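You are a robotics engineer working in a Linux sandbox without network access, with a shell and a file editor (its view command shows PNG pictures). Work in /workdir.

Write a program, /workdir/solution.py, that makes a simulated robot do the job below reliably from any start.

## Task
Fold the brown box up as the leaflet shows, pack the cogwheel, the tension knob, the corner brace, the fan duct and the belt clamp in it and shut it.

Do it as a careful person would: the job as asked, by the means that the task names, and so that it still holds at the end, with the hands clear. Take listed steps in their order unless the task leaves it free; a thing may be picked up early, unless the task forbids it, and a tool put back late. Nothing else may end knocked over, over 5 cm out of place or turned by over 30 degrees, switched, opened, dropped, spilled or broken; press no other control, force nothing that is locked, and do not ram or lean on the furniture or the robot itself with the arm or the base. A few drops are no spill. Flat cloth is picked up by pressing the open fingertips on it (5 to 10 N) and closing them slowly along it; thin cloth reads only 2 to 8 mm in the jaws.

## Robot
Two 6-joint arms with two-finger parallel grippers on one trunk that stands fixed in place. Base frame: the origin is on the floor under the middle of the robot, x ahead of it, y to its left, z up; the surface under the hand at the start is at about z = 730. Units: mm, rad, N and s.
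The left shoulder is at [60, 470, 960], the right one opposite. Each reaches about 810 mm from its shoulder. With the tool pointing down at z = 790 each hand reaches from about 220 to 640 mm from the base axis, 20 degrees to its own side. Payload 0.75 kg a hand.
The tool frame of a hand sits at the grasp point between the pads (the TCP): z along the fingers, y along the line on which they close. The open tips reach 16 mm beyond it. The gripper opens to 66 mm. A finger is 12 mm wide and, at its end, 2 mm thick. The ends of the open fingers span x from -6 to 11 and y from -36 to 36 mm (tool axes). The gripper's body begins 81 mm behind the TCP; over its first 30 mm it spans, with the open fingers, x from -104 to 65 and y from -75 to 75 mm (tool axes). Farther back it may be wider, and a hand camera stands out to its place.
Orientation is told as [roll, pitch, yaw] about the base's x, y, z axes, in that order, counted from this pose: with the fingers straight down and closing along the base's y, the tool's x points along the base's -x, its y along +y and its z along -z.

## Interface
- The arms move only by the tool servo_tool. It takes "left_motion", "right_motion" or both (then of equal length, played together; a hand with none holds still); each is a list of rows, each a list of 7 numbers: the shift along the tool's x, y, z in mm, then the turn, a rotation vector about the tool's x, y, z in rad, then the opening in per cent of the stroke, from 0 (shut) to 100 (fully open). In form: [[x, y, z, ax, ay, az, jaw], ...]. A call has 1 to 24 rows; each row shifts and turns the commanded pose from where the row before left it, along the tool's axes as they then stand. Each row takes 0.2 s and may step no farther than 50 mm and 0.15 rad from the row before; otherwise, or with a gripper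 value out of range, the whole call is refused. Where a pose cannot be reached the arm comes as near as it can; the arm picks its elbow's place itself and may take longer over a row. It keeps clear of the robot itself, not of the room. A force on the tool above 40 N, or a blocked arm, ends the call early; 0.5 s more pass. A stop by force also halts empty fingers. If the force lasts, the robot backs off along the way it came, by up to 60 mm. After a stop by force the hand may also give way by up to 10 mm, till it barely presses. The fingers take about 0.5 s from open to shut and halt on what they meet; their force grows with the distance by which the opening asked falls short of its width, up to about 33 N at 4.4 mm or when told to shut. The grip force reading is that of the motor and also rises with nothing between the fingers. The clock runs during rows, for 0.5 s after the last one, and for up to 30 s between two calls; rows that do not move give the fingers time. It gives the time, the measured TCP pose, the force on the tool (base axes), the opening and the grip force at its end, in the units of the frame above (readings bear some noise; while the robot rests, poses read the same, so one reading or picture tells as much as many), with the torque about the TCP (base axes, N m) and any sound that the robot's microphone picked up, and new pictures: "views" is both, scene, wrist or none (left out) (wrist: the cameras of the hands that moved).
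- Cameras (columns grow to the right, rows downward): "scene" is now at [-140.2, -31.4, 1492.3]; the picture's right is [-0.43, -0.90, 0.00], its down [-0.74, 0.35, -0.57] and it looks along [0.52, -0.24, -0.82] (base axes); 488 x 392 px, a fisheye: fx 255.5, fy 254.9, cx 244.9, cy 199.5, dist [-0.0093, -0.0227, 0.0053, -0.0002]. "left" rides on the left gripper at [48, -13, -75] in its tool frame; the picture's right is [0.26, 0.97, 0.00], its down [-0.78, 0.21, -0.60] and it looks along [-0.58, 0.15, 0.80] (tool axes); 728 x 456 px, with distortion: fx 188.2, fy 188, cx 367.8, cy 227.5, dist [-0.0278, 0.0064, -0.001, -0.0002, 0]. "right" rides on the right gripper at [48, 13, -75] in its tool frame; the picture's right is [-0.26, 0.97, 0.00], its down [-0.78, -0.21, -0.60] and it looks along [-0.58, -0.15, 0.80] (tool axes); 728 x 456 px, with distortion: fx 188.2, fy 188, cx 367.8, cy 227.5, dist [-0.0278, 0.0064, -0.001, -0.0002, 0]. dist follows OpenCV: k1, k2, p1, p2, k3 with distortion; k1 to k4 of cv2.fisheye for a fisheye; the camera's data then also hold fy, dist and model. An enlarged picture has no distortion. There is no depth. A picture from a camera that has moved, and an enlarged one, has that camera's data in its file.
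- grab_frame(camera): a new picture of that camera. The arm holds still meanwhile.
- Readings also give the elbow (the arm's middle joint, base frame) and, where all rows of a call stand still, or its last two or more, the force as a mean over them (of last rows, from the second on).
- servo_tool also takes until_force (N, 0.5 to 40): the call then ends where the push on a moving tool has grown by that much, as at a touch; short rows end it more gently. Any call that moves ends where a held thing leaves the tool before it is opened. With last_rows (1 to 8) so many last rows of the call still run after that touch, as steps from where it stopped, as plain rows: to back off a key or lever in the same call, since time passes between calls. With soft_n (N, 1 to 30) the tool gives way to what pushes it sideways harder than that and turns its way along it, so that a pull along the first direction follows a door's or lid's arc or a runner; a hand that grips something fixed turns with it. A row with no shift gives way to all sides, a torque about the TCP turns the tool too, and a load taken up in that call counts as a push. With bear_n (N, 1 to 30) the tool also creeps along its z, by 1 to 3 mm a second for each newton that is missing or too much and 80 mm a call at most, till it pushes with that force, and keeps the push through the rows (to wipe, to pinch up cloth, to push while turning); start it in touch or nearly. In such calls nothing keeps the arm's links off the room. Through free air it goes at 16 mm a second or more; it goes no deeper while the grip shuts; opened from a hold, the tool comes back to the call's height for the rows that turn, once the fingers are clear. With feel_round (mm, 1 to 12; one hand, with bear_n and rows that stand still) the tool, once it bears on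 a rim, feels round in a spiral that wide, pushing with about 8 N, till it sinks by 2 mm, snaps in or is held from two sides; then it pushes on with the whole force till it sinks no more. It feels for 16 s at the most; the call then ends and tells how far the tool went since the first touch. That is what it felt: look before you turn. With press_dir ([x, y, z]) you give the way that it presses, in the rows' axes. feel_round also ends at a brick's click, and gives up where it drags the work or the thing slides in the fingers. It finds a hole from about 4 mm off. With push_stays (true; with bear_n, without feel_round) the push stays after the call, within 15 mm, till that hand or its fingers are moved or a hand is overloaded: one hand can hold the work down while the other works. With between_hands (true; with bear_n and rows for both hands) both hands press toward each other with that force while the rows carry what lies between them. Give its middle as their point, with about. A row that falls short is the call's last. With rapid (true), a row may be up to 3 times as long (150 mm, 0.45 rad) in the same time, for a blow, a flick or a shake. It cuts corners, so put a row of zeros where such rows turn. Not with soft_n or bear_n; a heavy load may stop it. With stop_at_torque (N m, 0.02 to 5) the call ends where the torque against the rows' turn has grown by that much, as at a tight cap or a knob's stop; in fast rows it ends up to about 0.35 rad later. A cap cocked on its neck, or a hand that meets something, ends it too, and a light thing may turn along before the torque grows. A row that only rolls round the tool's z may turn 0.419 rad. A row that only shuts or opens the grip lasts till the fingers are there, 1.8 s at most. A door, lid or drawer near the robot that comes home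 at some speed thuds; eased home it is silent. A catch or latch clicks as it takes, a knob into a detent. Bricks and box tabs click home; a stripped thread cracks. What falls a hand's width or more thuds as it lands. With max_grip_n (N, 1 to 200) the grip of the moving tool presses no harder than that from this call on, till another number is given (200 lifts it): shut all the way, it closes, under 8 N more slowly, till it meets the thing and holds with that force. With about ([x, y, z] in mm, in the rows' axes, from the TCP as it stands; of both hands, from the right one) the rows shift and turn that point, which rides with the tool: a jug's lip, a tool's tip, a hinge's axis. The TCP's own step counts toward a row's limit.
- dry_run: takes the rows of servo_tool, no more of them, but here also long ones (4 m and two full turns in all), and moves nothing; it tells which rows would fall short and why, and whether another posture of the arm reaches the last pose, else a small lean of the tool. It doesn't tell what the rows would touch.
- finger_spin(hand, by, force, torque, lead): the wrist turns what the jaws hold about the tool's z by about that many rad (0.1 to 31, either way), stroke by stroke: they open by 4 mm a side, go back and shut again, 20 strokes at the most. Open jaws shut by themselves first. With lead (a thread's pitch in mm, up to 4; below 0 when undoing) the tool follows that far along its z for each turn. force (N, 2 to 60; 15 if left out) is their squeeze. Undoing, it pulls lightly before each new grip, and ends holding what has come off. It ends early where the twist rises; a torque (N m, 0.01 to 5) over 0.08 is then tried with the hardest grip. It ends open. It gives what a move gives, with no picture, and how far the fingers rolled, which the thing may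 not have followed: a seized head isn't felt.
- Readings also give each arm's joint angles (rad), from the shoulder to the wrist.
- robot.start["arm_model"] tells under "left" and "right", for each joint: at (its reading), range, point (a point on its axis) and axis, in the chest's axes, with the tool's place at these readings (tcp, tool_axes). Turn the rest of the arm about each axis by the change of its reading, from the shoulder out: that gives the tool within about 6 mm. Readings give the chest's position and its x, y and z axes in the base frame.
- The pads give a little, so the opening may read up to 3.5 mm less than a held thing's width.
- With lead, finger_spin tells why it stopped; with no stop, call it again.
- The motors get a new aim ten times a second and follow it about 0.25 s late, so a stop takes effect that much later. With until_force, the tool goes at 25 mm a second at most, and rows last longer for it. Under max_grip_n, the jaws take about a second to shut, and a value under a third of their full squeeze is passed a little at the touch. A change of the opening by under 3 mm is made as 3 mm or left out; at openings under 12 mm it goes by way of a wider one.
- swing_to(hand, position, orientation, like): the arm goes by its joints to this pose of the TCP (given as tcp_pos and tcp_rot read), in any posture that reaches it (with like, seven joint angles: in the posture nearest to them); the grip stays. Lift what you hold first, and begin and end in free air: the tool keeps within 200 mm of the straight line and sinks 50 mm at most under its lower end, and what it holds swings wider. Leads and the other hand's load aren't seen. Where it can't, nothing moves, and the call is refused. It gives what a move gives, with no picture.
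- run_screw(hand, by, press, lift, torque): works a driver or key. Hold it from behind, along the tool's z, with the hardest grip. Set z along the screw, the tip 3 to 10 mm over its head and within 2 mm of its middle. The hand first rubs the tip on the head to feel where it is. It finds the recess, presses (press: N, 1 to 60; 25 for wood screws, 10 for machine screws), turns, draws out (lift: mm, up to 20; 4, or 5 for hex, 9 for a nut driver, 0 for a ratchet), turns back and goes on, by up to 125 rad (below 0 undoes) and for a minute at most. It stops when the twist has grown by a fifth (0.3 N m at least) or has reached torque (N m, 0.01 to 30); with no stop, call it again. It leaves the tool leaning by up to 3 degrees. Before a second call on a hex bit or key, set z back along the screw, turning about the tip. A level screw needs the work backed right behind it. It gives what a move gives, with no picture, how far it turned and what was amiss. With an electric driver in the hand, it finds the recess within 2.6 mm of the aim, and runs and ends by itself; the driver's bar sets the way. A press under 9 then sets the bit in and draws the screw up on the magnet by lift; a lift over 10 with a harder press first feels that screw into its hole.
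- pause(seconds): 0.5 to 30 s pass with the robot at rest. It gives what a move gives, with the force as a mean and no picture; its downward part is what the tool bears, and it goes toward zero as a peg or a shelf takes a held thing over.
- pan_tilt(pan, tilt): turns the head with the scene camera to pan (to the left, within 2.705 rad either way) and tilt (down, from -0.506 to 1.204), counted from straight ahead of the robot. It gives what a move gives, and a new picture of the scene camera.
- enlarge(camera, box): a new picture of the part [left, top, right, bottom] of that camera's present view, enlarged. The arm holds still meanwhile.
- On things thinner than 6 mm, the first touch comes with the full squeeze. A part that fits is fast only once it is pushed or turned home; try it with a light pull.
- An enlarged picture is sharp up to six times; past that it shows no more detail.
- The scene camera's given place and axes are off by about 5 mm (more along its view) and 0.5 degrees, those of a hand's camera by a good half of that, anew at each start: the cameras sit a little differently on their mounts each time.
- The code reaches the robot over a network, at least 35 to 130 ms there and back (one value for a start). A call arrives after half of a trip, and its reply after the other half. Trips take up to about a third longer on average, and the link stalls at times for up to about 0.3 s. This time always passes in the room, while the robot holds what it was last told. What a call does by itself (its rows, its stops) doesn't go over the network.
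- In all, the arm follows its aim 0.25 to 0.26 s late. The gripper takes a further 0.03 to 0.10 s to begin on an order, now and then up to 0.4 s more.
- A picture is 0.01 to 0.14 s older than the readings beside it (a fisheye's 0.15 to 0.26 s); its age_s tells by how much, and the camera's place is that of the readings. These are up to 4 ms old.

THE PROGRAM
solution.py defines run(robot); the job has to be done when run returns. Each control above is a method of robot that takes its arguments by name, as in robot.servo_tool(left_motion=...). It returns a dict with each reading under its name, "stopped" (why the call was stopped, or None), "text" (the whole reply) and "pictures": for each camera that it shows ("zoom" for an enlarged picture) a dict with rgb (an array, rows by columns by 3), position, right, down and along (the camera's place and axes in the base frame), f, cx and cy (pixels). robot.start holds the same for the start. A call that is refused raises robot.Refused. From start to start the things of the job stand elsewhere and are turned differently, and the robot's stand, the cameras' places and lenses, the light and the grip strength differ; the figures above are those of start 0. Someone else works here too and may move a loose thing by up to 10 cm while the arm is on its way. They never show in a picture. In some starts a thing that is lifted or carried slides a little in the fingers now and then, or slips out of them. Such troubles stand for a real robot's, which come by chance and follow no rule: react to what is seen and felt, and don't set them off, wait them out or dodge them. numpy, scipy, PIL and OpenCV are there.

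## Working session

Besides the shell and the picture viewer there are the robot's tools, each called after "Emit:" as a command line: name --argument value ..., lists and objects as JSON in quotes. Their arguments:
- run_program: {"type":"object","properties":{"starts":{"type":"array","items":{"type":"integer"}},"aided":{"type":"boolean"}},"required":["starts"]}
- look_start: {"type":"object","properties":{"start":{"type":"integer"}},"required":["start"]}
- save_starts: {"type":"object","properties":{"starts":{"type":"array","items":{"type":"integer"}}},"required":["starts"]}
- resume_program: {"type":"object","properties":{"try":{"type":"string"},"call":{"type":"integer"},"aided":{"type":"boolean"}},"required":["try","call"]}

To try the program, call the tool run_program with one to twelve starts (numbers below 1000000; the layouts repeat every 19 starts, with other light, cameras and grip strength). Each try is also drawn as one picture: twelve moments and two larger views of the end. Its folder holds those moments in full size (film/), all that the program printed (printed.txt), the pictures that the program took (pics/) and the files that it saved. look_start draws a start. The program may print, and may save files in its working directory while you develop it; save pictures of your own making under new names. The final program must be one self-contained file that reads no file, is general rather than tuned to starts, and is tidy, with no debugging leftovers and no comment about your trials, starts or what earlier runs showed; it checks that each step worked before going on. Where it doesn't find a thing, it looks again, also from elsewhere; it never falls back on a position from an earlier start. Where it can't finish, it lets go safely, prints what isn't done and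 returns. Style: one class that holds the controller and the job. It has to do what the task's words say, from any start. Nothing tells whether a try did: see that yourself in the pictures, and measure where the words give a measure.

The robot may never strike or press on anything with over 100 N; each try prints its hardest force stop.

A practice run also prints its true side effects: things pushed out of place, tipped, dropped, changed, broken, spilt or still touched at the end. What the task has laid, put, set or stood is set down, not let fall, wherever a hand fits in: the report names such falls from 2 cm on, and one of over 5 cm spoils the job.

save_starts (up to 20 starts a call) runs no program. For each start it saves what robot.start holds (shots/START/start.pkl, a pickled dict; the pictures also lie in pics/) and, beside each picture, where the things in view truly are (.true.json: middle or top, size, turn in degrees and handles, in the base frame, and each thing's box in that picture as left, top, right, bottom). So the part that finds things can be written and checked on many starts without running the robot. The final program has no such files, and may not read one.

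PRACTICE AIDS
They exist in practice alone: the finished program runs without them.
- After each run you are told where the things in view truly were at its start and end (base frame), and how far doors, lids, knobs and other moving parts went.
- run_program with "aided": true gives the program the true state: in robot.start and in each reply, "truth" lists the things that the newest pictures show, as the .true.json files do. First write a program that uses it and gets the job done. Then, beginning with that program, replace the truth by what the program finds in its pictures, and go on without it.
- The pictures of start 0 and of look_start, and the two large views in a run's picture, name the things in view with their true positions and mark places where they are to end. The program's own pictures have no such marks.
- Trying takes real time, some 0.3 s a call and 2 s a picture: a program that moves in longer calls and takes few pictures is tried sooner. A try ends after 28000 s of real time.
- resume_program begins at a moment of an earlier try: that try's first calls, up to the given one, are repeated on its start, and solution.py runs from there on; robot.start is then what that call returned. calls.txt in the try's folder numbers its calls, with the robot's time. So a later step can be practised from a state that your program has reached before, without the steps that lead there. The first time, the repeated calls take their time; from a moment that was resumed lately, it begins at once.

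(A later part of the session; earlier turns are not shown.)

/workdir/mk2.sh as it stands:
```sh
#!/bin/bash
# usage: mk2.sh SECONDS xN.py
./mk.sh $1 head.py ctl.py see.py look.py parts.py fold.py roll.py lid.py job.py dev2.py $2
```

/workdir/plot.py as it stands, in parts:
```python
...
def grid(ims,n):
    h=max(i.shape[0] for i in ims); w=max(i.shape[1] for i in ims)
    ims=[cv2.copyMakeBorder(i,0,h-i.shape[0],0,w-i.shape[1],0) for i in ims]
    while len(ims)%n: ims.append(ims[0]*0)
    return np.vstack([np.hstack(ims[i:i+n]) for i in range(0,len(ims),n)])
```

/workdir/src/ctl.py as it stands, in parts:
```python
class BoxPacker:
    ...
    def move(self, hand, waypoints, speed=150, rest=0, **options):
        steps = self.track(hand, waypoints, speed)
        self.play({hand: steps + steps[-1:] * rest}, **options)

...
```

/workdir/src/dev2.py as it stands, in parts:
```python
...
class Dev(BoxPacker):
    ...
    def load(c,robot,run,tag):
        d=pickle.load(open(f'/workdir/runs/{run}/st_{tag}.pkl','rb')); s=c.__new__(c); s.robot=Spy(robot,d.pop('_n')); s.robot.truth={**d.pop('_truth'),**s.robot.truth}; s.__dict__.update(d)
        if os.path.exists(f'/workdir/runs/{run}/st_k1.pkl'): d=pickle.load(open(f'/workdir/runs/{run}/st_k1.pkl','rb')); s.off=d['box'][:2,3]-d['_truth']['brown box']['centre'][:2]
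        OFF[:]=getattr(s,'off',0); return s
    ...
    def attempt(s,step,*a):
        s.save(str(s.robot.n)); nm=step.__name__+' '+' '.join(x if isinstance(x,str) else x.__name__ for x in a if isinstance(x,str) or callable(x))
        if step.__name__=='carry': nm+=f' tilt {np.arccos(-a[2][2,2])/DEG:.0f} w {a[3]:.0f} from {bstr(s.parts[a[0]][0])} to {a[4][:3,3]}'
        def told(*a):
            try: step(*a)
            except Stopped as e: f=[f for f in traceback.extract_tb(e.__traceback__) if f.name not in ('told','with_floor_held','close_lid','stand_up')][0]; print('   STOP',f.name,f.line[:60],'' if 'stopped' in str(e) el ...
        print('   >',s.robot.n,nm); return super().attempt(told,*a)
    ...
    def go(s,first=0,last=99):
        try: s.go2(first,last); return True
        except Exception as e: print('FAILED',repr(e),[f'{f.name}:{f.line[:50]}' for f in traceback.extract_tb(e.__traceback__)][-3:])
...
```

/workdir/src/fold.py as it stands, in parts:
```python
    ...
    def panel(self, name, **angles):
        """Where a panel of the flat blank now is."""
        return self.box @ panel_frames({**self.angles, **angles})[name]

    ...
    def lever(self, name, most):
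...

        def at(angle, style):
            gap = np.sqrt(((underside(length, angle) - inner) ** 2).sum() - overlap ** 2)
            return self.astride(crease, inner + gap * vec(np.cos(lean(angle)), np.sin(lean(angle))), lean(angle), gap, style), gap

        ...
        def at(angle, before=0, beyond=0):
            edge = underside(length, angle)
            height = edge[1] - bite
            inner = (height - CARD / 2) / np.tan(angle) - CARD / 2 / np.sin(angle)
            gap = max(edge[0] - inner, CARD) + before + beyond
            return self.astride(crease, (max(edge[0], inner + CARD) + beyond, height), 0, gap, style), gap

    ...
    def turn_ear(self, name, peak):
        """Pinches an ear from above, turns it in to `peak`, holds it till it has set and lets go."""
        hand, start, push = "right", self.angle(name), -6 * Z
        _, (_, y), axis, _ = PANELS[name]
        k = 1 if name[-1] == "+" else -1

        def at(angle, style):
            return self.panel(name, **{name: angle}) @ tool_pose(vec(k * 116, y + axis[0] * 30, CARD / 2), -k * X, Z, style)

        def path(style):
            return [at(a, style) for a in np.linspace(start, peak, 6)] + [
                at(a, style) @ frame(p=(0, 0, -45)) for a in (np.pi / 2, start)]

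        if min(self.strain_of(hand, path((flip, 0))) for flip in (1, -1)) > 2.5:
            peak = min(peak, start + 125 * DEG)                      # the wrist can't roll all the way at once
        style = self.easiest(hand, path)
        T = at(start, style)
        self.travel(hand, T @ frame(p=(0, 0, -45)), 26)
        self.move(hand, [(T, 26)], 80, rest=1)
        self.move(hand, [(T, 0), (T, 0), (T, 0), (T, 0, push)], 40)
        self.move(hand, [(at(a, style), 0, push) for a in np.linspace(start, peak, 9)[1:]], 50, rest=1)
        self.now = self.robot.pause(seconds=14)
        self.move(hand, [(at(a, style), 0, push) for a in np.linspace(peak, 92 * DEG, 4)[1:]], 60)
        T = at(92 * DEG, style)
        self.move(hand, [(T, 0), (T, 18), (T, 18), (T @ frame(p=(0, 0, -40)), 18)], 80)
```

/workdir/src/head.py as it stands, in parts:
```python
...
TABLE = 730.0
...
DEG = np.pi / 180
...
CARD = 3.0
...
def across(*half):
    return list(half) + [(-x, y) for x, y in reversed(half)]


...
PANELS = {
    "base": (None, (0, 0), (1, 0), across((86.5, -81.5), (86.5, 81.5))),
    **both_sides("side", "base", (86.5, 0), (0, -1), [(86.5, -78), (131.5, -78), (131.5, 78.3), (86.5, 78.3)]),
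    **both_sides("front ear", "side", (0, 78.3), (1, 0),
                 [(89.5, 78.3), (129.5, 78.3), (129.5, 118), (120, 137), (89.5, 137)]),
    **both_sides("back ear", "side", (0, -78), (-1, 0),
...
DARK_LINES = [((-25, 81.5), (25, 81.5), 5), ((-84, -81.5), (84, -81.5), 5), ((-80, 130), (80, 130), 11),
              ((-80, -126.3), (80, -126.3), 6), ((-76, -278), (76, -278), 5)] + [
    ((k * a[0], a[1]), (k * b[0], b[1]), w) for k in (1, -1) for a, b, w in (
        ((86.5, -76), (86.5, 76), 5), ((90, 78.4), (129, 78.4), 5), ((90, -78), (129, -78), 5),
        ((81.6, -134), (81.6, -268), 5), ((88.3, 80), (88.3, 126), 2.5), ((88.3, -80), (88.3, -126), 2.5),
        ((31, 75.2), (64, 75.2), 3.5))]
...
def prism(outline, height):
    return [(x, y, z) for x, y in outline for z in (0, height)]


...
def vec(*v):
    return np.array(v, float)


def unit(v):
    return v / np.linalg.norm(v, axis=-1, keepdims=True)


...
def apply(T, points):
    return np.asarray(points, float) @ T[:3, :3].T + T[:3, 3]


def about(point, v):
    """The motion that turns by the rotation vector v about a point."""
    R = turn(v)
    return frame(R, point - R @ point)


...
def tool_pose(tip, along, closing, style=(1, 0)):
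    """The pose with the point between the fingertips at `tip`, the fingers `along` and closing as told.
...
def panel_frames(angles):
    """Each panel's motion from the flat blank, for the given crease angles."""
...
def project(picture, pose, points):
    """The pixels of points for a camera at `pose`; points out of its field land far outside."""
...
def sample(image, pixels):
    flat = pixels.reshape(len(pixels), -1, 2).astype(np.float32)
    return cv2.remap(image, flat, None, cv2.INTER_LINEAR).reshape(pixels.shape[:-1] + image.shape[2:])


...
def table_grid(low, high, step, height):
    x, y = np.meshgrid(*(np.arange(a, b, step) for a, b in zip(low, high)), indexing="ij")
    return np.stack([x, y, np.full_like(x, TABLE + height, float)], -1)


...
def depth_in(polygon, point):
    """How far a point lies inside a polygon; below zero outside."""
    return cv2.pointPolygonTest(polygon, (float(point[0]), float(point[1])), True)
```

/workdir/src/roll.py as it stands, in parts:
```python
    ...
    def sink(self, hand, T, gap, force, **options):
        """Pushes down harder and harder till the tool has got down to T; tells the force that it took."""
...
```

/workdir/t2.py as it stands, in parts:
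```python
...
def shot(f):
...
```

```bash
cd /workdir
python3 - <<'E'
def sub(f,a,b):
    s=open(f).read(); assert a in s,(f,a); open(f,'w').write(s.replace(a,b))
sub('src/fold.py','''        def at(angle, style):
            return self.panel(name, **{name: angle}) @ tool_pose(vec(k * 116, y + axis[0] * 30, CARD / 2), -k * X, Z, style)
''','''        def at(angle, style, bearing=0):
            T = self.panel(name, **{name: angle}) @ tool_pose(vec(k * 116, y + axis[0] * 30, CARD / 2), -k * X, Z, style)
            return about(apply(T, Z * 8), self.box[:3, 0] * axis[0] * bearing * DEG) @ T
''')
sub('src/fold.py','''        self.move(hand, [(at(a, style), 0, push) for a in np.linspace(start, peak, 9)[1:]], 50, rest=1)
''','''        # a slight twist presses the box's other end on the table, so that it doesn't turn along
        self.move(hand, [(at(a, style, 5), 0, push) for a in np.linspace(start, peak, 9)], 50, rest=1)
''')
E
cat > src/x24.py <<'E'
TRUST=True
def run(robot):
    d=Dev.load(robot,'059_start1','335')
    d.attempt(d.with_floor_held,d.roll_front); d.go(6,11)
E
./mk2.sh 2400 x24.py
```

```text
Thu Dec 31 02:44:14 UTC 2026
```

Emit:
resume_program --try "059_start1" --call 335 --aided true

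```text
start 1: the program ran to its end; ended at 1649 s after 422 calls; force stops 2, the hardest at 48 N; side effects: none; picture: runs/061_start1/film.png
truly, at the start (base frame, mm): brown box middle [323.0, -155.0, 731.0], turned -174.0 degrees; cogwheel middle [411.0, 16.0, 738.0], turned 160.0 degrees; brown box inside top [324.0, -157.0, 733.0], turned -174.0 degrees; tension knob middle [499.0, 68.0, 738.0], turned 29.0 degrees; corner brace middle [321.0, 162.0, 739.0], turned -71.0 degrees; fan duct middle [498.0, -4.0, 738.0], turned -153.0 degrees; belt clamp middle [409.0, 110.0, 738.0], turned 2.0 degrees; brown box inner wall middle [306.0, -1.0, 731.0], turned to -0.0 degrees (shut 90.0, open 0.0); top bearing middle [325.0, 260.0, 735.0], turned -90.0 degrees; brown box wall top middle [309.0, -26.0, 731.0], turned to -0.0 degrees (shut 90.0, open 0.0); hand knob middle [265.0, 260.0, 739.0], turned -90.0 degrees; bed spacer middle [390.0, 275.0, 738.0], turned -90.0 degrees; brown box front wall middle [312.0, -52.0, 731.0], turned to -0.0 degrees (shut 90.0, open 0.0); brown box left front ear middle [420.0, -37.0, 731.0], turned to -0.0 degrees (shut 90.0, open 0.0); brown box back wall middle [335.0, -259.0, 731.0], turned to -0.0 degrees (shut 90.0, open 0.0); brown box right side middle [215.0, -167.0, 731.0], turned to -0.0 degrees (shut 90.0, open 0.0)
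truly, at the end (base frame, mm): brown box middle [340.0, -14.0, 731.0], turned -179.0 degrees; cogwheel middle [390.0, -43.0, 741.0], turned 152.0 degrees; brown box inside top [340.0, -16.0, 733.0], turned -179.0 degrees; tension knob middle [294.0, -44.0, 741.0], turned 77.0 degrees; corner brace middle [293.0, 14.0, 742.0], turned 2.0 degrees; fan duct middle [339.0, -14.0, 741.0], turned -89.0 degrees; belt clamp middle [387.0, 16.0, 741.0], turned 1.0 degrees; bed spacer middle [390.0, 375.0, 738.0], turned -90.0 degrees; bed plate middle [315.0, 345.0, 734.0], turned -94.0 degrees; bed spacer middle [390.0, 325.0, 738.0], turned -90.0 degrees; top bridge middle [270.0, 510.0, 738.0], turned -88.0 degrees; lift base middle [410.0, 510.0, 755.0], turned -90.0 degrees; bed spacer middle [390.0, 275.0, 738.0], turned -90.0 degrees; top bearing middle [325.0, 260.0, 735.0], turned -90.0 degrees; hand knob middle [265.0, 260.0, 739.0], turned -90.0 degrees; bed arm middle [482.0, 324.0, 744.0], turned -88.0 degrees
truly, parts that move: brown box inner wall turns from 90 (shut) to 0 (open) degrees: -0 at the start, -0 to 108.9 on the way, 88.1 at the end; brown box wall top turns from 90 (shut) to 0 (open) degrees: -0 at the start, -0 to 97.5 on the way, 91 at the end; brown box front wall turns from 90 (shut) to 0 (open) degrees: -0 at the start, -0 to 91.6 on the way, 89.4 at the end; brown box left front ear turns from 90 (shut) to 0 (open) degrees: -0 at the start, -0 to 103.7 on the way, 89.6 at the end; brown box back wall turns from 90 (shut) to 0 (open) degrees: -0 at the start, -0.6 to 87 on the way, 87 at the end; brown box right side turns from 90 (shut) to 0 (open) degrees: -0 at the start, -0 to 90 on the way, 89.8 at the end; brown box right front ear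 turns from 90 (shut) to 0 (open) degrees: 85.6 at the start, 85.6 to 102.7 on the way, 89.6 at the end; brown box left side turns from 90 (shut) to 0 (open) degrees: 84 at the start, 84 to 89.8 on the way, 89.8 at the end
```

```bash
cd /workdir; ./lg 061 | cut -c1-1500
```

```text
##### 061_start1  > 335 with_floor_held roll_front :: 348 ['heard: click, click']
== 6 the front wall (call 353, cpu 1) (330,-139,1.0) [89, 81, 98] > 360 press (330,-139,1.0) [89, 90, 89]
== 7 the far wing (call 368, cpu 1) (330,-139,1.0) [0] > 372 lever wing+ (326,-138,-1.0) [8] > 389 lever wing+ (313,-133,-4.0) [24] > 407 shift (329,-129,0.0) [24] > 416 lever wing+ (319,-125,-4.0) [50] > 435 shift (328,-129,0.0) [50] > 444 stand_up wing+ (319,-132,0.0) [87]
== 8 the near wing (call 458, cpu 2) (319,-132,0.0) [0] > 464 shift (383,-161,0.0) [0] > 473 lever wing- !! 481 (right hand):  45 N STOP lever self.move(hand, [(T, max(gap - 12, 0), press) for T, gap in (388,-160,1.0) [17] > 488 lever wing- !! 496 (right hand):  48 N STOP lever self.move(hand, [(T, max(gap - 12, 0), press) for T, gap in (392,-160,2.0) [28] > 503 stand_up wing- (392,-158,2.0) [93]
== 9 the tuck flap (call 517, cpu 3) (392,-158,2.0) [1] > 521 lever flap (393,-151,2.0) [25] > 537 lever flap (393,-130,2.0) [41] > 555 shift (389,-161,1.0) [41] > 564 stand_up flap (380,-158,1.0) [79]
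== 10 packing (call 578, cpu 5) (380,-158,1.0) [] > 584 carry belt clamp left tilt 0 w 24 from (406,112,178.0) to [440. 140. 751.]
belt clamp:  (405,112,2.0) (array([403.8, 111.2]), 2.0, 0) (380,-158,1.0) [] > 601 shift (336,-12,0.0) [] > 614 carry tension knob left tilt 10 w 33 from (497,69,70.0) to [285.  -43.8 755.3]
tension knob:  (494,69,72.0) (array([493.8,  69.2]), 29.0, 0) (336,-12,0.0) [] > 632 carry belt clamp left tilt 0 w 24 from (440,146,118.0) to [383.8  14.2 754.5]
belt clamp:  (438,145,120.0) (array([437.8, 145.2]), -60.0, 0) (336,-12,0.0) [] > 650 carry corner brace left tilt 0 w 40 from (320,164,-72.0) to [272.8  14.2 754.5]
corner brace:  (317,164,-72.0) (array([315.8, 163.2]), -71.0, 0) (336,-12,0.0) [] > 668 carry fan duct left tilt 0 w 40 from (404,200,-94.0) to [335.8 -14.8 754.5]
fan duct:  (410,199,12.1) block (array([399.8, 199.2]), -89.0, 0) STOP carry raise Stopped(f"the {name} is not in the fingers") the fan duct is not in the fingers (336,-12,0.0) [] > 683 carry fan duct left tilt 0 w 38 from (431,202,-94.0) to [327.8 -14.8 754.5]
fan duct:  (429,201,-90.0) (array([427.8, 201.2]), -89.0, 0) (336,-12,0.0) [] > 701 carry cogwheel left tilt 10 w 40 from (483,203,52.0) to [381.  -43.8 755.3]
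cogwheel:  (479,202,162.0) (array([478.8, 201.2]), 147.0, 0) (336,-12,0.0) []
== 11 shutting the lid (call 717, cpu 10) (336,-12,0.0) [0, 0, 79, 87, 93] > 721 close_lid (336,-13,1.0) [0, 88, 90, 88, 92] > 741 close_lid (335,-13,1.0) [87, 91, 88, 88, 92] END {'inner': 88, 'top': 91, 'front': 89, 'front ear+': 90, 'back': 87, 'side-': 90, 'lid': 91, 'flap': 88, 'wing-': 92, 'side+': 90, 'back ear-': 85, 'back ear+': 88, 'front ear-': 90, 'wing+': 88}
```

View /workdir/runs/061_start1/film.png

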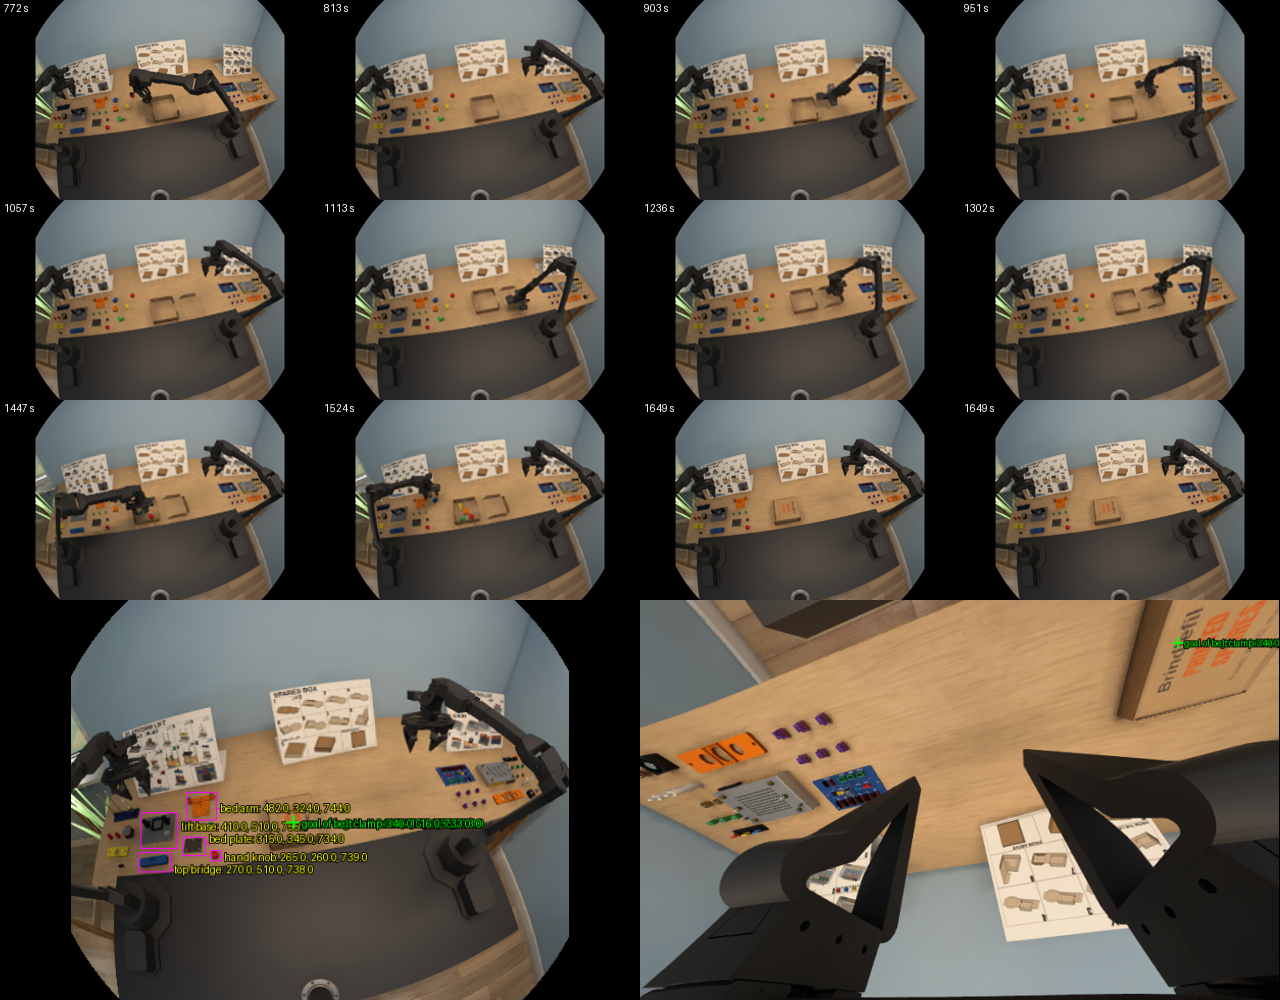

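```bash
cd /workdir
cat plot.py | head -20; ls runs/061_start1/*.png | sed 's/.*\///; s/.png//' | tr '\n' ' '; python3 -c "
import cv2,glob
for f in sorted(glob.glob('runs/061_start1/p0*.png'))[:4]: print(f,cv2.imread(f).shape)"; ls runs/05[789]*/p0*_W_*.png runs/06*/p0*_W_*.png | sed 's/.*_W_//' | sort | uniq -c | tr '\n' ' '
```

```text
import numpy as np, cv2
def scatter(sets,w=500,h=350,title=''):
    im=np.full((h,w,3),255,np.uint8)
    xs=np.concatenate([np.asarray(s[0],float) for s in sets]); ys=np.concatenate([np.asarray(s[1],float) for s in sets])
    x0,x1,y0,y1=xs.min(),xs.max()+1e-9,ys.min(),ys.max()+1e-9
    f=lambda x,y:(int(50+(x-x0)/(x1-x0)*(w-60)),int(h-25-(y-y0)/(y1-y0)*(h-50)))
    cols=[(255,0,0),(0,0,255),(0,160,0),(0,160,200),(160,0,160),(0,0,0),(160,160,0),(120,120,120)]
    if y0<0<y1: cv2.line(im,f(x0,0),f(x1,0),(200,200,200))
    if x0<0<x1: cv2.line(im,f(0,y0),f(0,y1),(200,200,200))
    for i,s in enumerate(sets):
        pts=[f(x,y) for x,y in zip(s[0],s[1])]
        for p in pts: cv2.circle(im,p,2,cols[i%8],-1)
        if len(s)>2:
            for a,b in zip(pts,pts[1:]): cv2.line(im,a,b,cols[i%8])
    for v in np.linspace(y0,y1,5): cv2.putText(im,'%.3g'%v,(0,f(x0,v)[1]+4),0,0.38,(0,0,0))
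    for v in np.linspace(x0,x1,5): cv2.putText(im,'%.3g'%v,(f(v,y0)[0]-25,h-5),0,0.38,(0,0,0))
    cv2.putText(im,title,(60,14),0,0.5,(0,0,0)); return im
def grid(ims,n):
    h=max(i.shape[0] for i in ims); w=max(i.shape[1] for i in ims)
    ims=[cv2.copyMakeBorder(i,0,h-i.shape[0],0,w-i.shape[1],0) for i in ims]
film p0358_S_inner p0360_W_inner p0366_S_inner p0368_W_inner p0370_S_wing+ p0372_W_wing+ p0387_S_wing+ p0389_W_wing+ p0403_S_wing+ p0405_W_wing+ p0407_V p0414_S_wing+ p0416_W_wing+ p0431_S_wing+ p0433_W_wing+ p0435_V p0442_S_wing+ p0444_W_wing+ p0456_S_wing+ p0458_W_wing+ p0460_S_wing- p0462_W_wing- p0464_V p0471_S_wing- p0473_W_wing- p0486_S_wing- p0488_W_wing- p0501_S_wing- p0503_W_wing- p0515_S_wing- p0517_W_wing- p0519_S_flap p0521_W_flap p0535_S_flap p0537_W_flap p0551_S_flap p0553_W_flap p0555_V p0562_S_flap p0564_W_flap p0576_S_flap p0578_W_flap p0580_S_base p0582_W_base p0584_V p0586_P_belt clamp p0596_V p0597_S_base p0599_W_base p0601_V p0608_S_base p0610_W_base p0614_V p0616_P_tension knob p0626_S_base p0628_W_base p0632_V p0634_P_belt clamp p0644_S_base p0646_W_base p0650_V p0652_P_corner brace p0662_S_base p0664_W_base p0668_V p0670_P_fan duct p0677_S_base p0679_W_base p0683_V p0685_P_fan duct p0695_S_base p0697_W_base p0701_V p0703_P_cogwheel p0713_S_base p0715_W_base p0719_S_lid p0721_W_lid p0739_S_lid p0741_W_lid p0753_S_lid p0755_W_lid runs/061_start1/p0358_S_inner.png (488, 488, 3)
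runs/061_start1/p0360_W_inner.png (453, 728, 3)
runs/061_start1/p0366_S_inner.png (488, 488, 3)
runs/061_start1/p0368_W_inner.png (453, 728, 3)
     15 back ear+.png      17 back ear-.png       9 base.png       5 flap.png      30 front ear+.png      23 front ear-.png     141 inner.png       3 lid.png      76 side+.png      89 side-.png       7 wing+.png       5 wing-.png 
```

```bash
cd /workdir; cat > sheet.py <<'E'
# usage: sheet.py out ncols scale files...
import sys,cv2,glob
from plot import grid
ims=[]
for f in sys.argv[4:]:
    for g in sorted(glob.glob('runs/'+f+'*.png'))[:1]:
        im=cv2.imread(g); s=float(sys.argv[3]); im=cv2.resize(im,None,fx=s,fy=s,interpolation=cv2.INTER_AREA if s<1 else cv2.INTER_CUBIC); cv2.putText(im,g[5:-4],(3,12),0,0.4,(255,255,255)); ims.append(im)
cv2.imwrite(sys.argv[1],grid(ims,int(sys.argv[2])))
E
python3 sheet.py v/a.png 2 1 059_start1/p0050_W 059_start1/p0067_W 059_start1/p0084_W 059_start1/p0129_W 059_start1/p0192_W 059_start1/p0318_W
```

```text
(no output)
```

View /workdir/v/a.png

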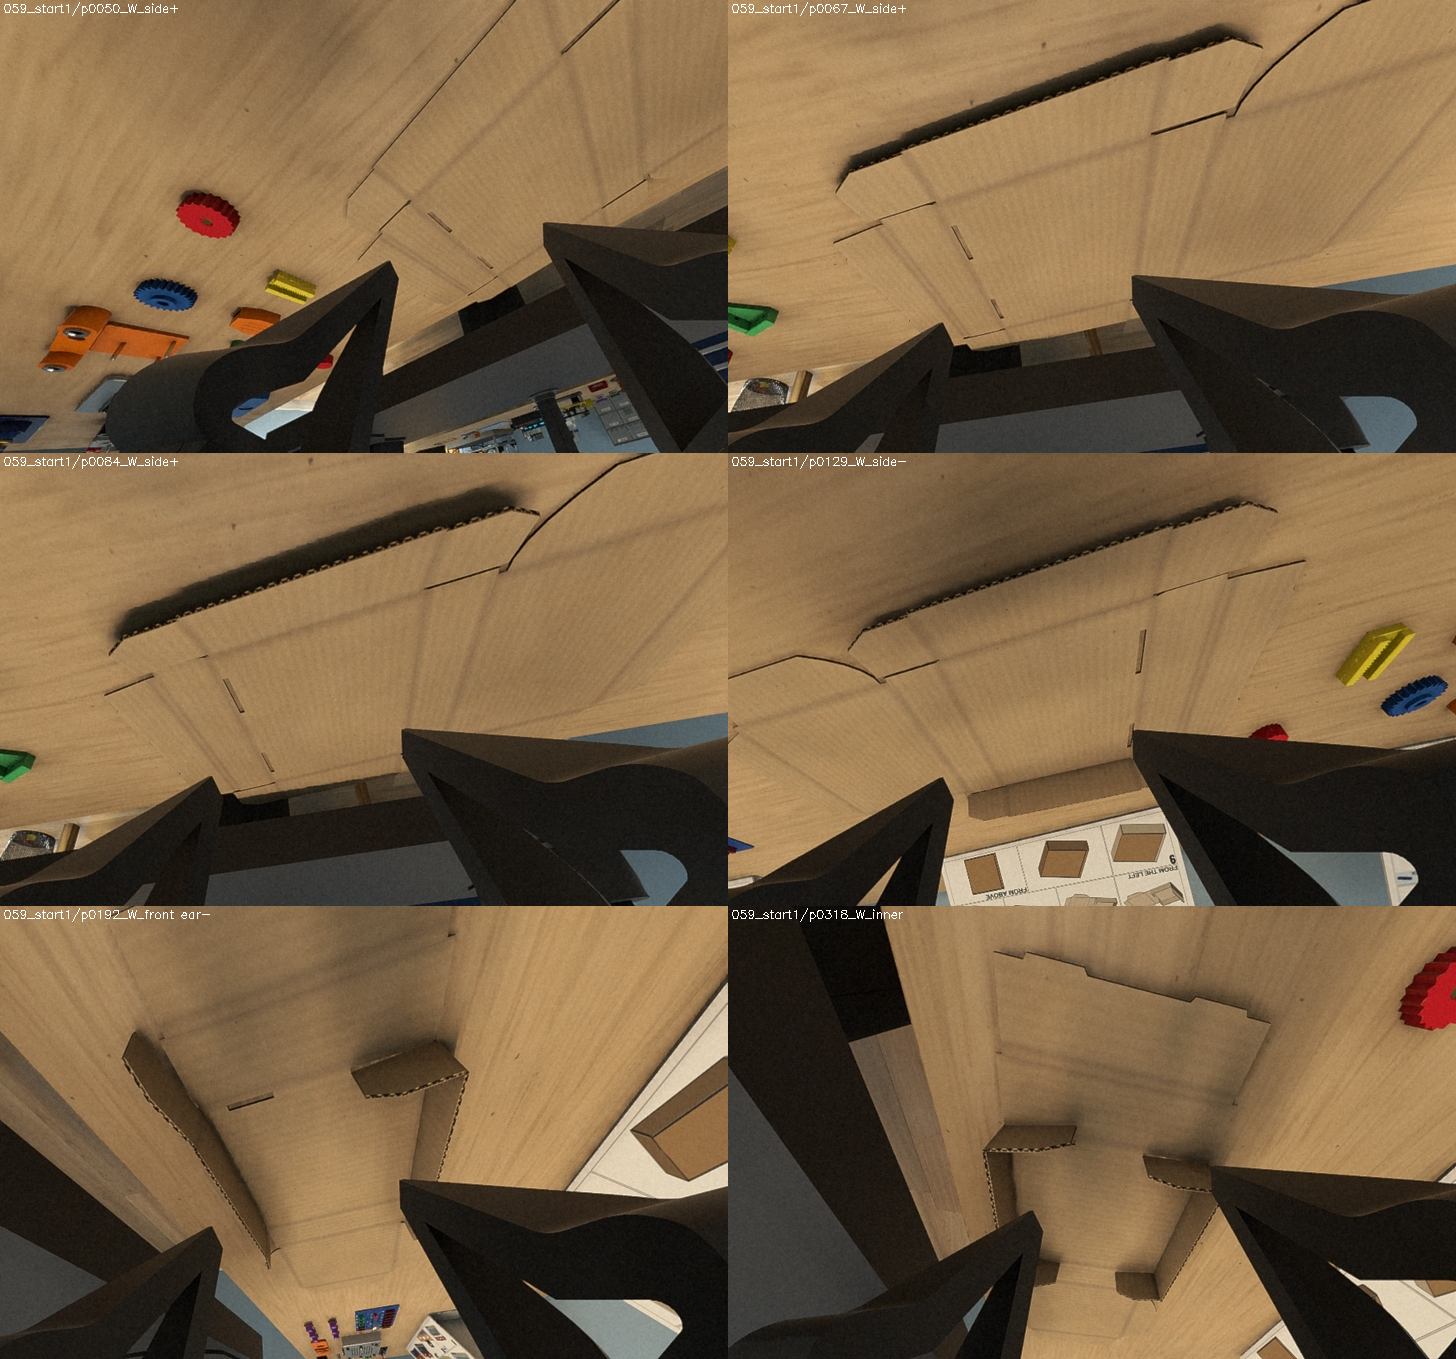

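```bash
cd /workdir; python3 sheet.py v/a.png 3 1 059_start1/p0065_S 059_start1/p0127_S 059_start1/p0190_S 059_start1/p0333_S 061_start1/p0414_S 061_start1/p0713_S 061_start1/p0753_S 059_start8/p0268_S 059_start3/p0394_S; ls runs/059_start8/p026*png runs/059_start3/p039*png
```

```text
runs/059_start3/p0394_S_inner.png
runs/059_start3/p0396_W_inner.png
runs/059_start8/p0266_S_front ear-.png
runs/059_start8/p0268_W_front ear-.png
```

View /workdir/v/a.png

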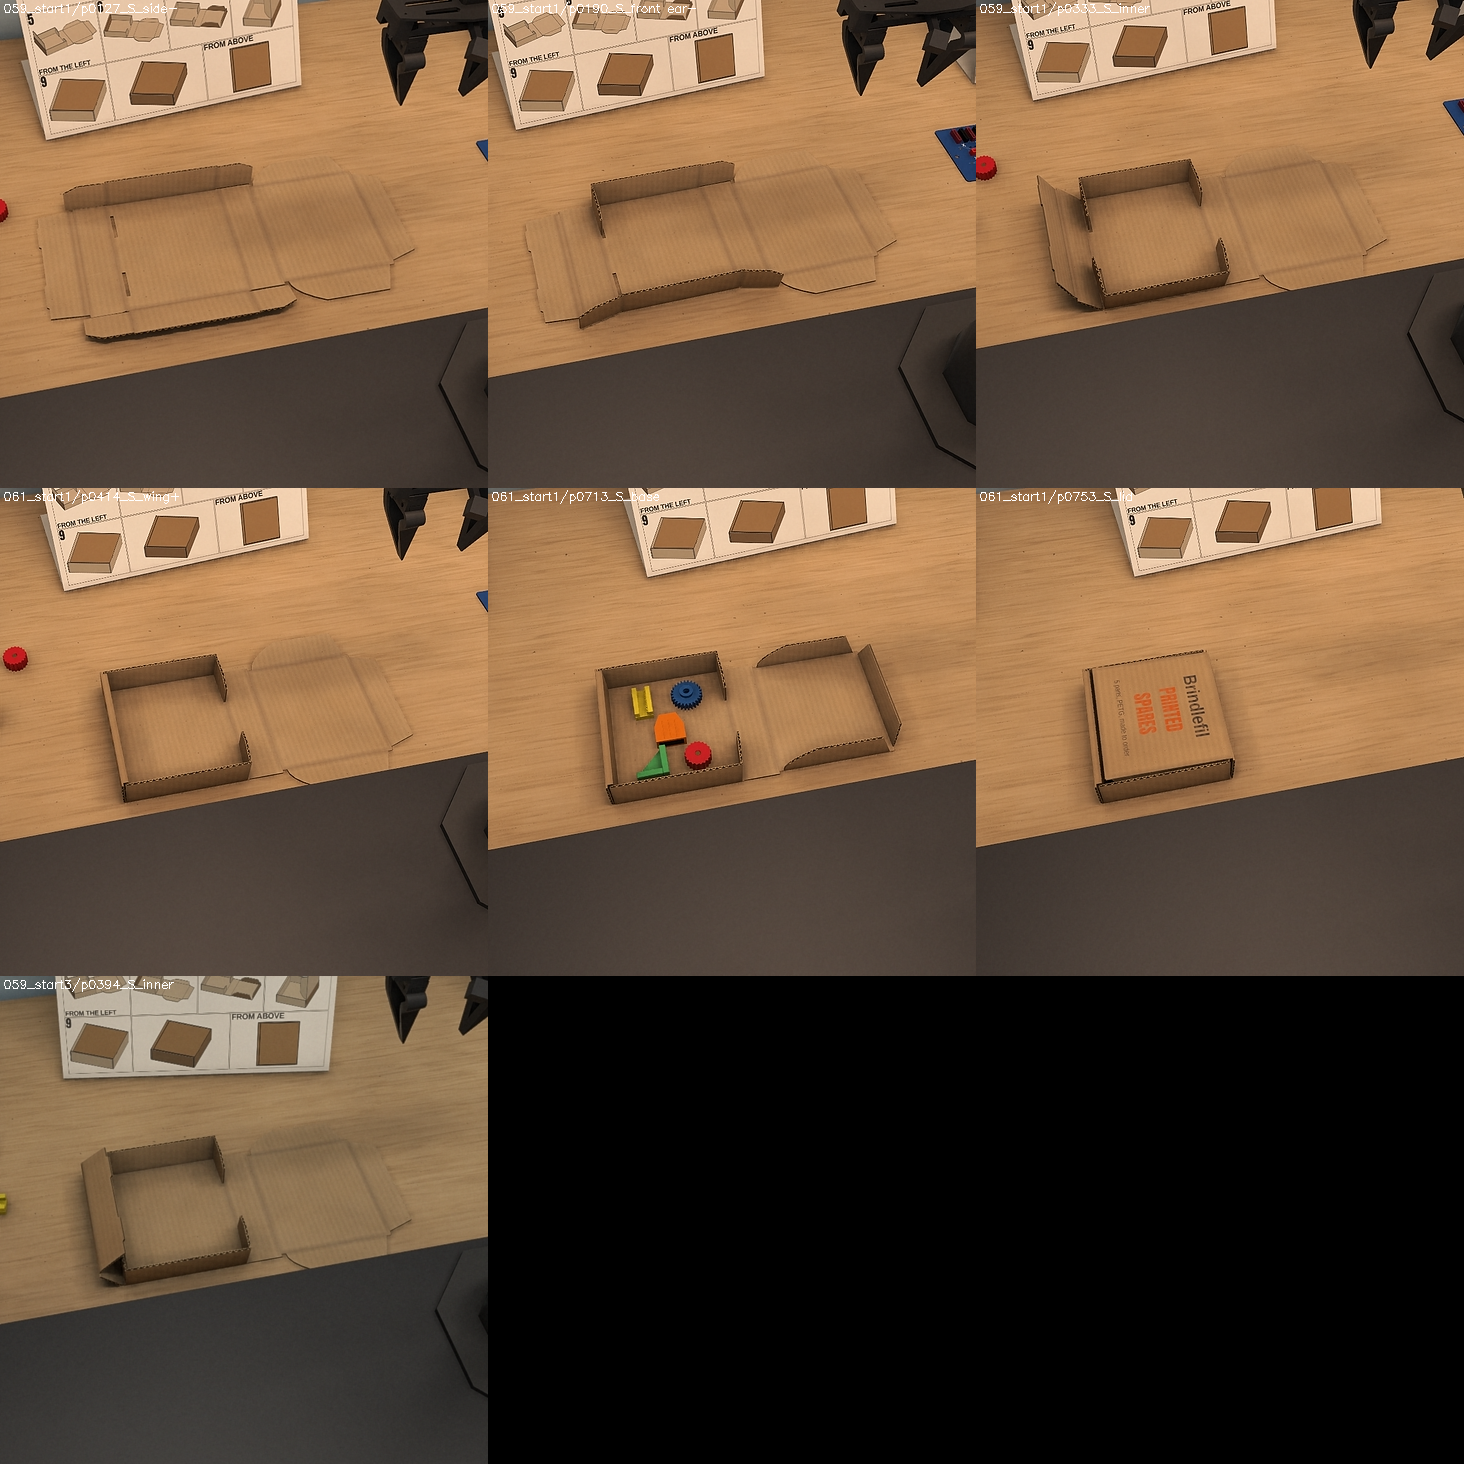

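```bash
cd /workdir; cat > d1.py <<'E'
from t2 import *
PANELS["inner"]=("top",(0,133.4),(1,0),across((83.5,133.4),(80.5,176),(64,176),(62,179.5),(32,179.5),(30,176)))
KINDS=['in','out','flute','plain','crease','slot']
def box_faces():
    faces=[]
    for name,(parent,point,axis,outline) in PANELS.items():
        ring=np.array(outline,float); k=np.sign(np.cross(ring,np.roll(ring,-1,0)).sum())
        faces+=[(name,[(x,y,CARD) for x,y in ring],Z,0),(name,[(x,y,0) for x,y in ring],-Z,1)]
        for a,b in zip(ring,np.roll(ring,-1,0)):
            n=np.cross(unit(vec(*(b-a),0)),Z)*k; probe=(a+b)/2+n[:2]*0.7
            if all(depth_in(np.float32(p[3]),probe)<0 for p in PANELS.values()):
                faces.append((name,[(*a,0),(*b,0),(*b,CARD),(*a,CARD)],n,2 if abs(n[0])>0.5 else 3))
    for a,b,w in DARK_LINES:
        if w==2.5: continue
        a,b=vec(*a,CARD),vec(*b,CARD); n=np.cross(unit(b-a),Z)*w/2
        name=next(nm for nm,p in PANELS.items() if depth_in(np.float32(p[3]),(a+b)/2)>-1)
        faces.append((name,[a-n,b-n,b+n,a+n],Z,4 if w>4 else 5))
    return faces
FACES=box_faces()
def paint(eye,box,angles,low,shape,step,val):
    fr={k:box@T for k,T in panel_frames(angles).items()}; todo=[]
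    for name,corners,n,kind in FACES:
        P=apply(fr[name],corners); n=fr[name][:3,:3]@n
        if n@(eye-P[0])>0: todo.append((P[:,2].mean()+2*(kind>3),P,val(kind,n)))
    im=np.zeros(shape,np.uint8)
    for _,P,v in sorted(todo,key=lambda t:t[0]):
        q=eye[:2]+(P[:,:2]-eye[:2])*((eye[2]-TABLE)/(eye[2]-P[:,2:]))
        cv2.fillPoly(im,[np.int32(((q-low)/step*16)[:,::-1]+0.5)],v,cv2.LINE_AA,4)
    return im
def top(d,step=1.):
    P=apply(d['tbox'],prism(across((170,-340),(170,210)),0)); low,high=P.min(0)[:2],P.max(0)[:2]
    g=table_grid(low,high,step,0); pix=project(*d['view'],g)
    return low,sample(d['view'][0]['rgb'],pix)
if __name__=='__main__':
    ims=[]
    for f in sys.argv[1:]:
        d=shot(glob.glob('runs/'+f+'*.pkl')[0]); low,rgb=top(d); eye=d['view'][1][:3,3]
        m=paint(eye,d['tbox'],d['tang'],low,rgb.shape[:2],1.,lambda k,n:int([30+70*(1-n[2]),30+70*(1-n[2]),220,140,60,160][k]))
        ims+=[rgb[::-1,::-1,::-1],cv2.cvtColor(255-m,cv2.COLOR_GRAY2BGR)[::-1,::-1]]
    cv2.imwrite('v/a.png',grid(ims,2))
E
python3 d1.py 059_start1/p0067_W 059_start1/p0192_W 059_start1/p0333_S 061_start1/p0753_S 2>&1 | tail -3
```

```text
/workdir/d1.py:7: DeprecationWarning: Arrays of 2-dimensional vectors are deprecated. Use arrays of 3-dimensional vectors instead. (deprecated in NumPy 2.0)
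  ring=np.array(outline,float); k=np.sign(np.cross(ring,np.roll(ring,-1,0)).sum())
```

View /workdir/v/a.png

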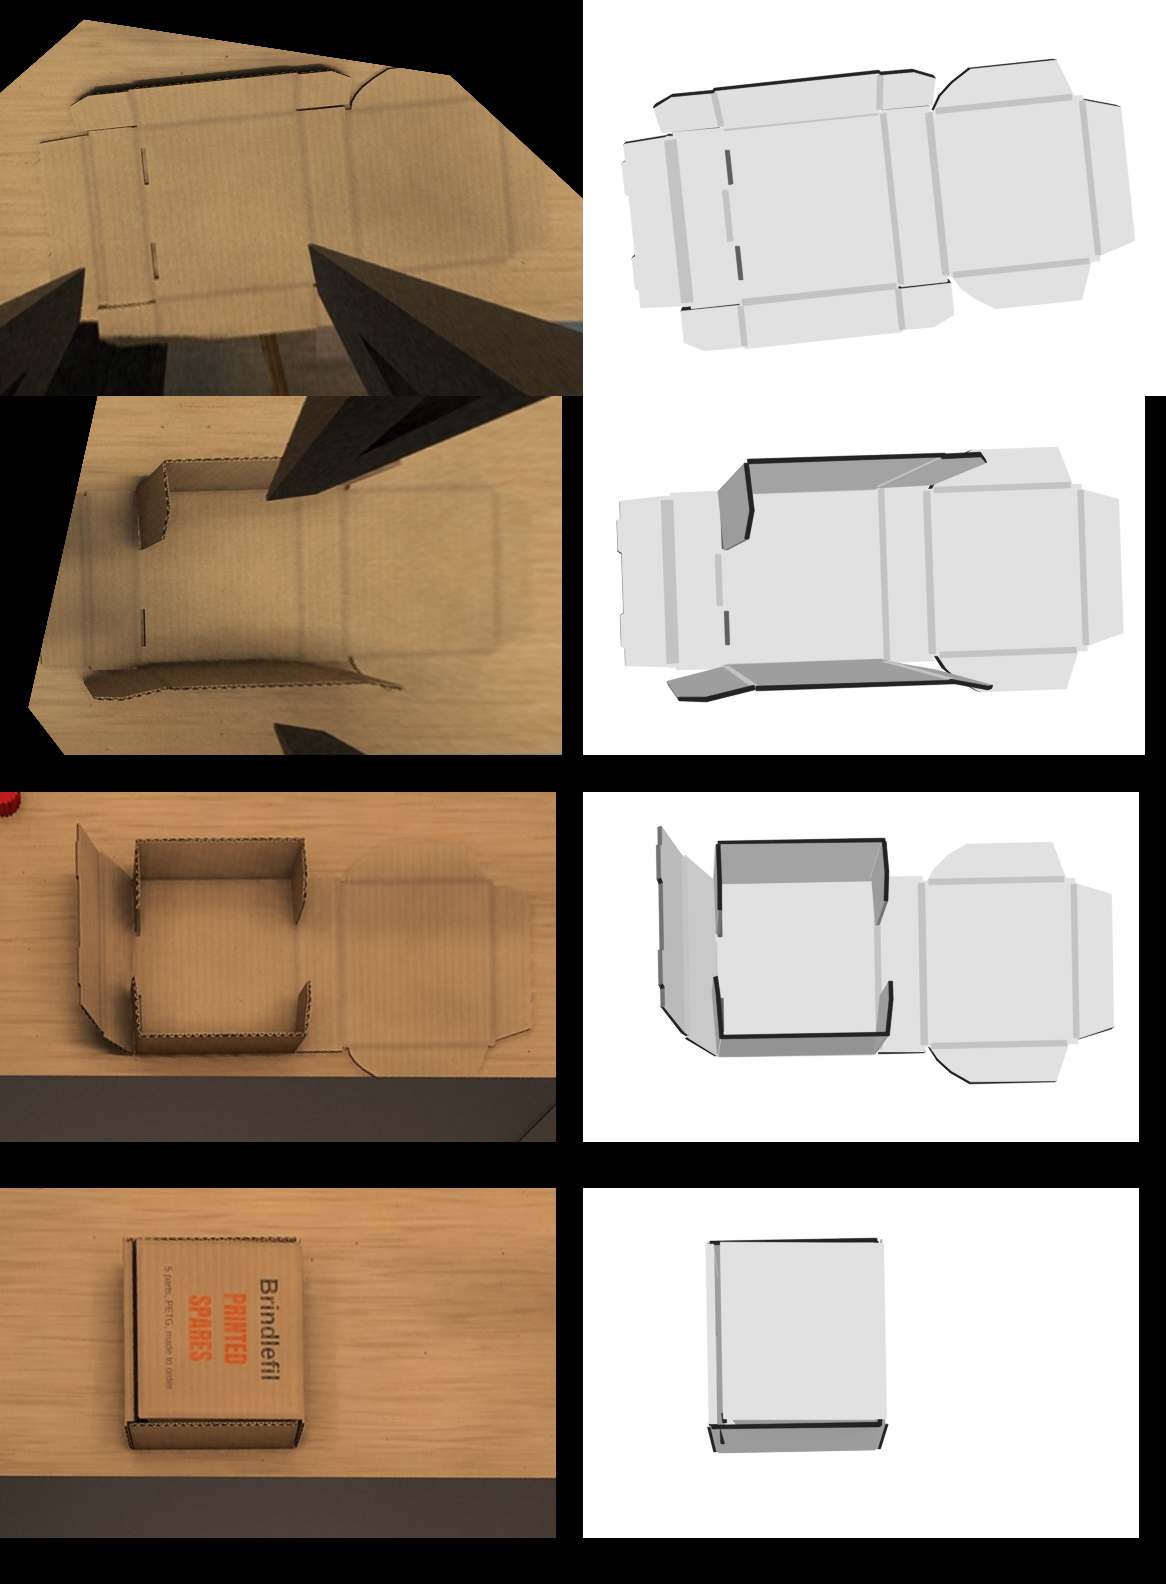

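```bash
cd /workdir; cat > d2.py <<'E'
from d1 import *
import random
fs=sorted(glob.glob('runs/05[789]*/p0*_[SW]_*.pkl')+glob.glob('runs/06*/p0*_[SW]_*.pkl')); fs=[f for f in fs if not('059' in f and 'inner' in f and int(f.split('/p')[1][:4])>420 and 'start8' not in f) and not ('059_start8' in f and int(f.split('/p')[1][:4])>540)]
random.seed(1); random.shuffle(fs)
def bp(x): x=np.float32(x); return cv2.GaussianBlur(x,(0,0),1)-cv2.GaussianBlur(x,(0,0),3.5)
for cam in 'SW':
    A=[];B=[]
    for f in [f for f in fs if f'_{cam}_' in f][:70]:
        d=shot(f); low,rgb=top(d); eye=d['view'][1][:3,3]; L=np.log(np.float32(rgb).mean(2)+5)
        wood=np.median(rgb[rgb.mean(2)>80],0); s=cv2.GaussianBlur(np.float32(rgb/wood),(0,0),2); s/=s.sum(2,keepdims=True)+1e-6
        m=cv2.erode(np.uint8(np.abs(s-1/3).max(2)<0.055),np.ones((15,15)))>0
        ch=[lambda k,n:k in(0,4,5),lambda k,n:k==1,lambda k,n:(k==0)*min(1,1-n[2]),lambda k,n:(k==1)*min(1,1-n[2]),lambda k,n:(k<2)*max(0,-n[2]),lambda k,n:k==2,lambda k,n:(k==2)*min(1,1-n[2]),lambda k,n:k==3,lambda k,n:(k==3)*min(1,1-n[2]),lambda k,n:k==4,lambda k,n:k==5]
        M=[bp(paint(eye,d['tbox'],d['tang'],low,L.shape,1.,lambda k,n:int(200*c(k,n))))[m]/200 for c in ch]
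        A.append(np.array(M).T[::3]); B.append(bp(L)[m][::3])
    A=np.concatenate(A);B=np.concatenate(B); w=np.linalg.lstsq(A,B,rcond=None)[0]
    np.set_printoptions(precision=2); print(cam,dict(zip('in out in_tilt out_tilt under flute flute_tilt plain plain_tilt crease slot'.split(),np.round(w.tolist(),2).tolist())),B.std(),(B-A@w).std(),np.median(abs(B)))
E
python3 -W ignore d2.py
```

```text
S {'in': 0.02, 'out': 0.29, 'in_tilt': -0.27, 'out_tilt': -0.59, 'under': -0.94, 'flute': -0.3, 'flute_tilt': -0.13, 'plain': -0.13, 'plain_tilt': -0.24, 'crease': -0.07, 'slot': -0.26} 0.045932602 0.042487588 0.01014328
W {'in': 0.07, 'out': 0.1, 'in_tilt': -0.24, 'out_tilt': -0.31, 'under': 1.32, 'flute': -0.16, 'flute_tilt': -0.27, 'plain': -0.04, 'plain_tilt': -0.34, 'crease': -0.07, 'slot': -0.32} 0.09302574 0.09185002 0.011879444
```

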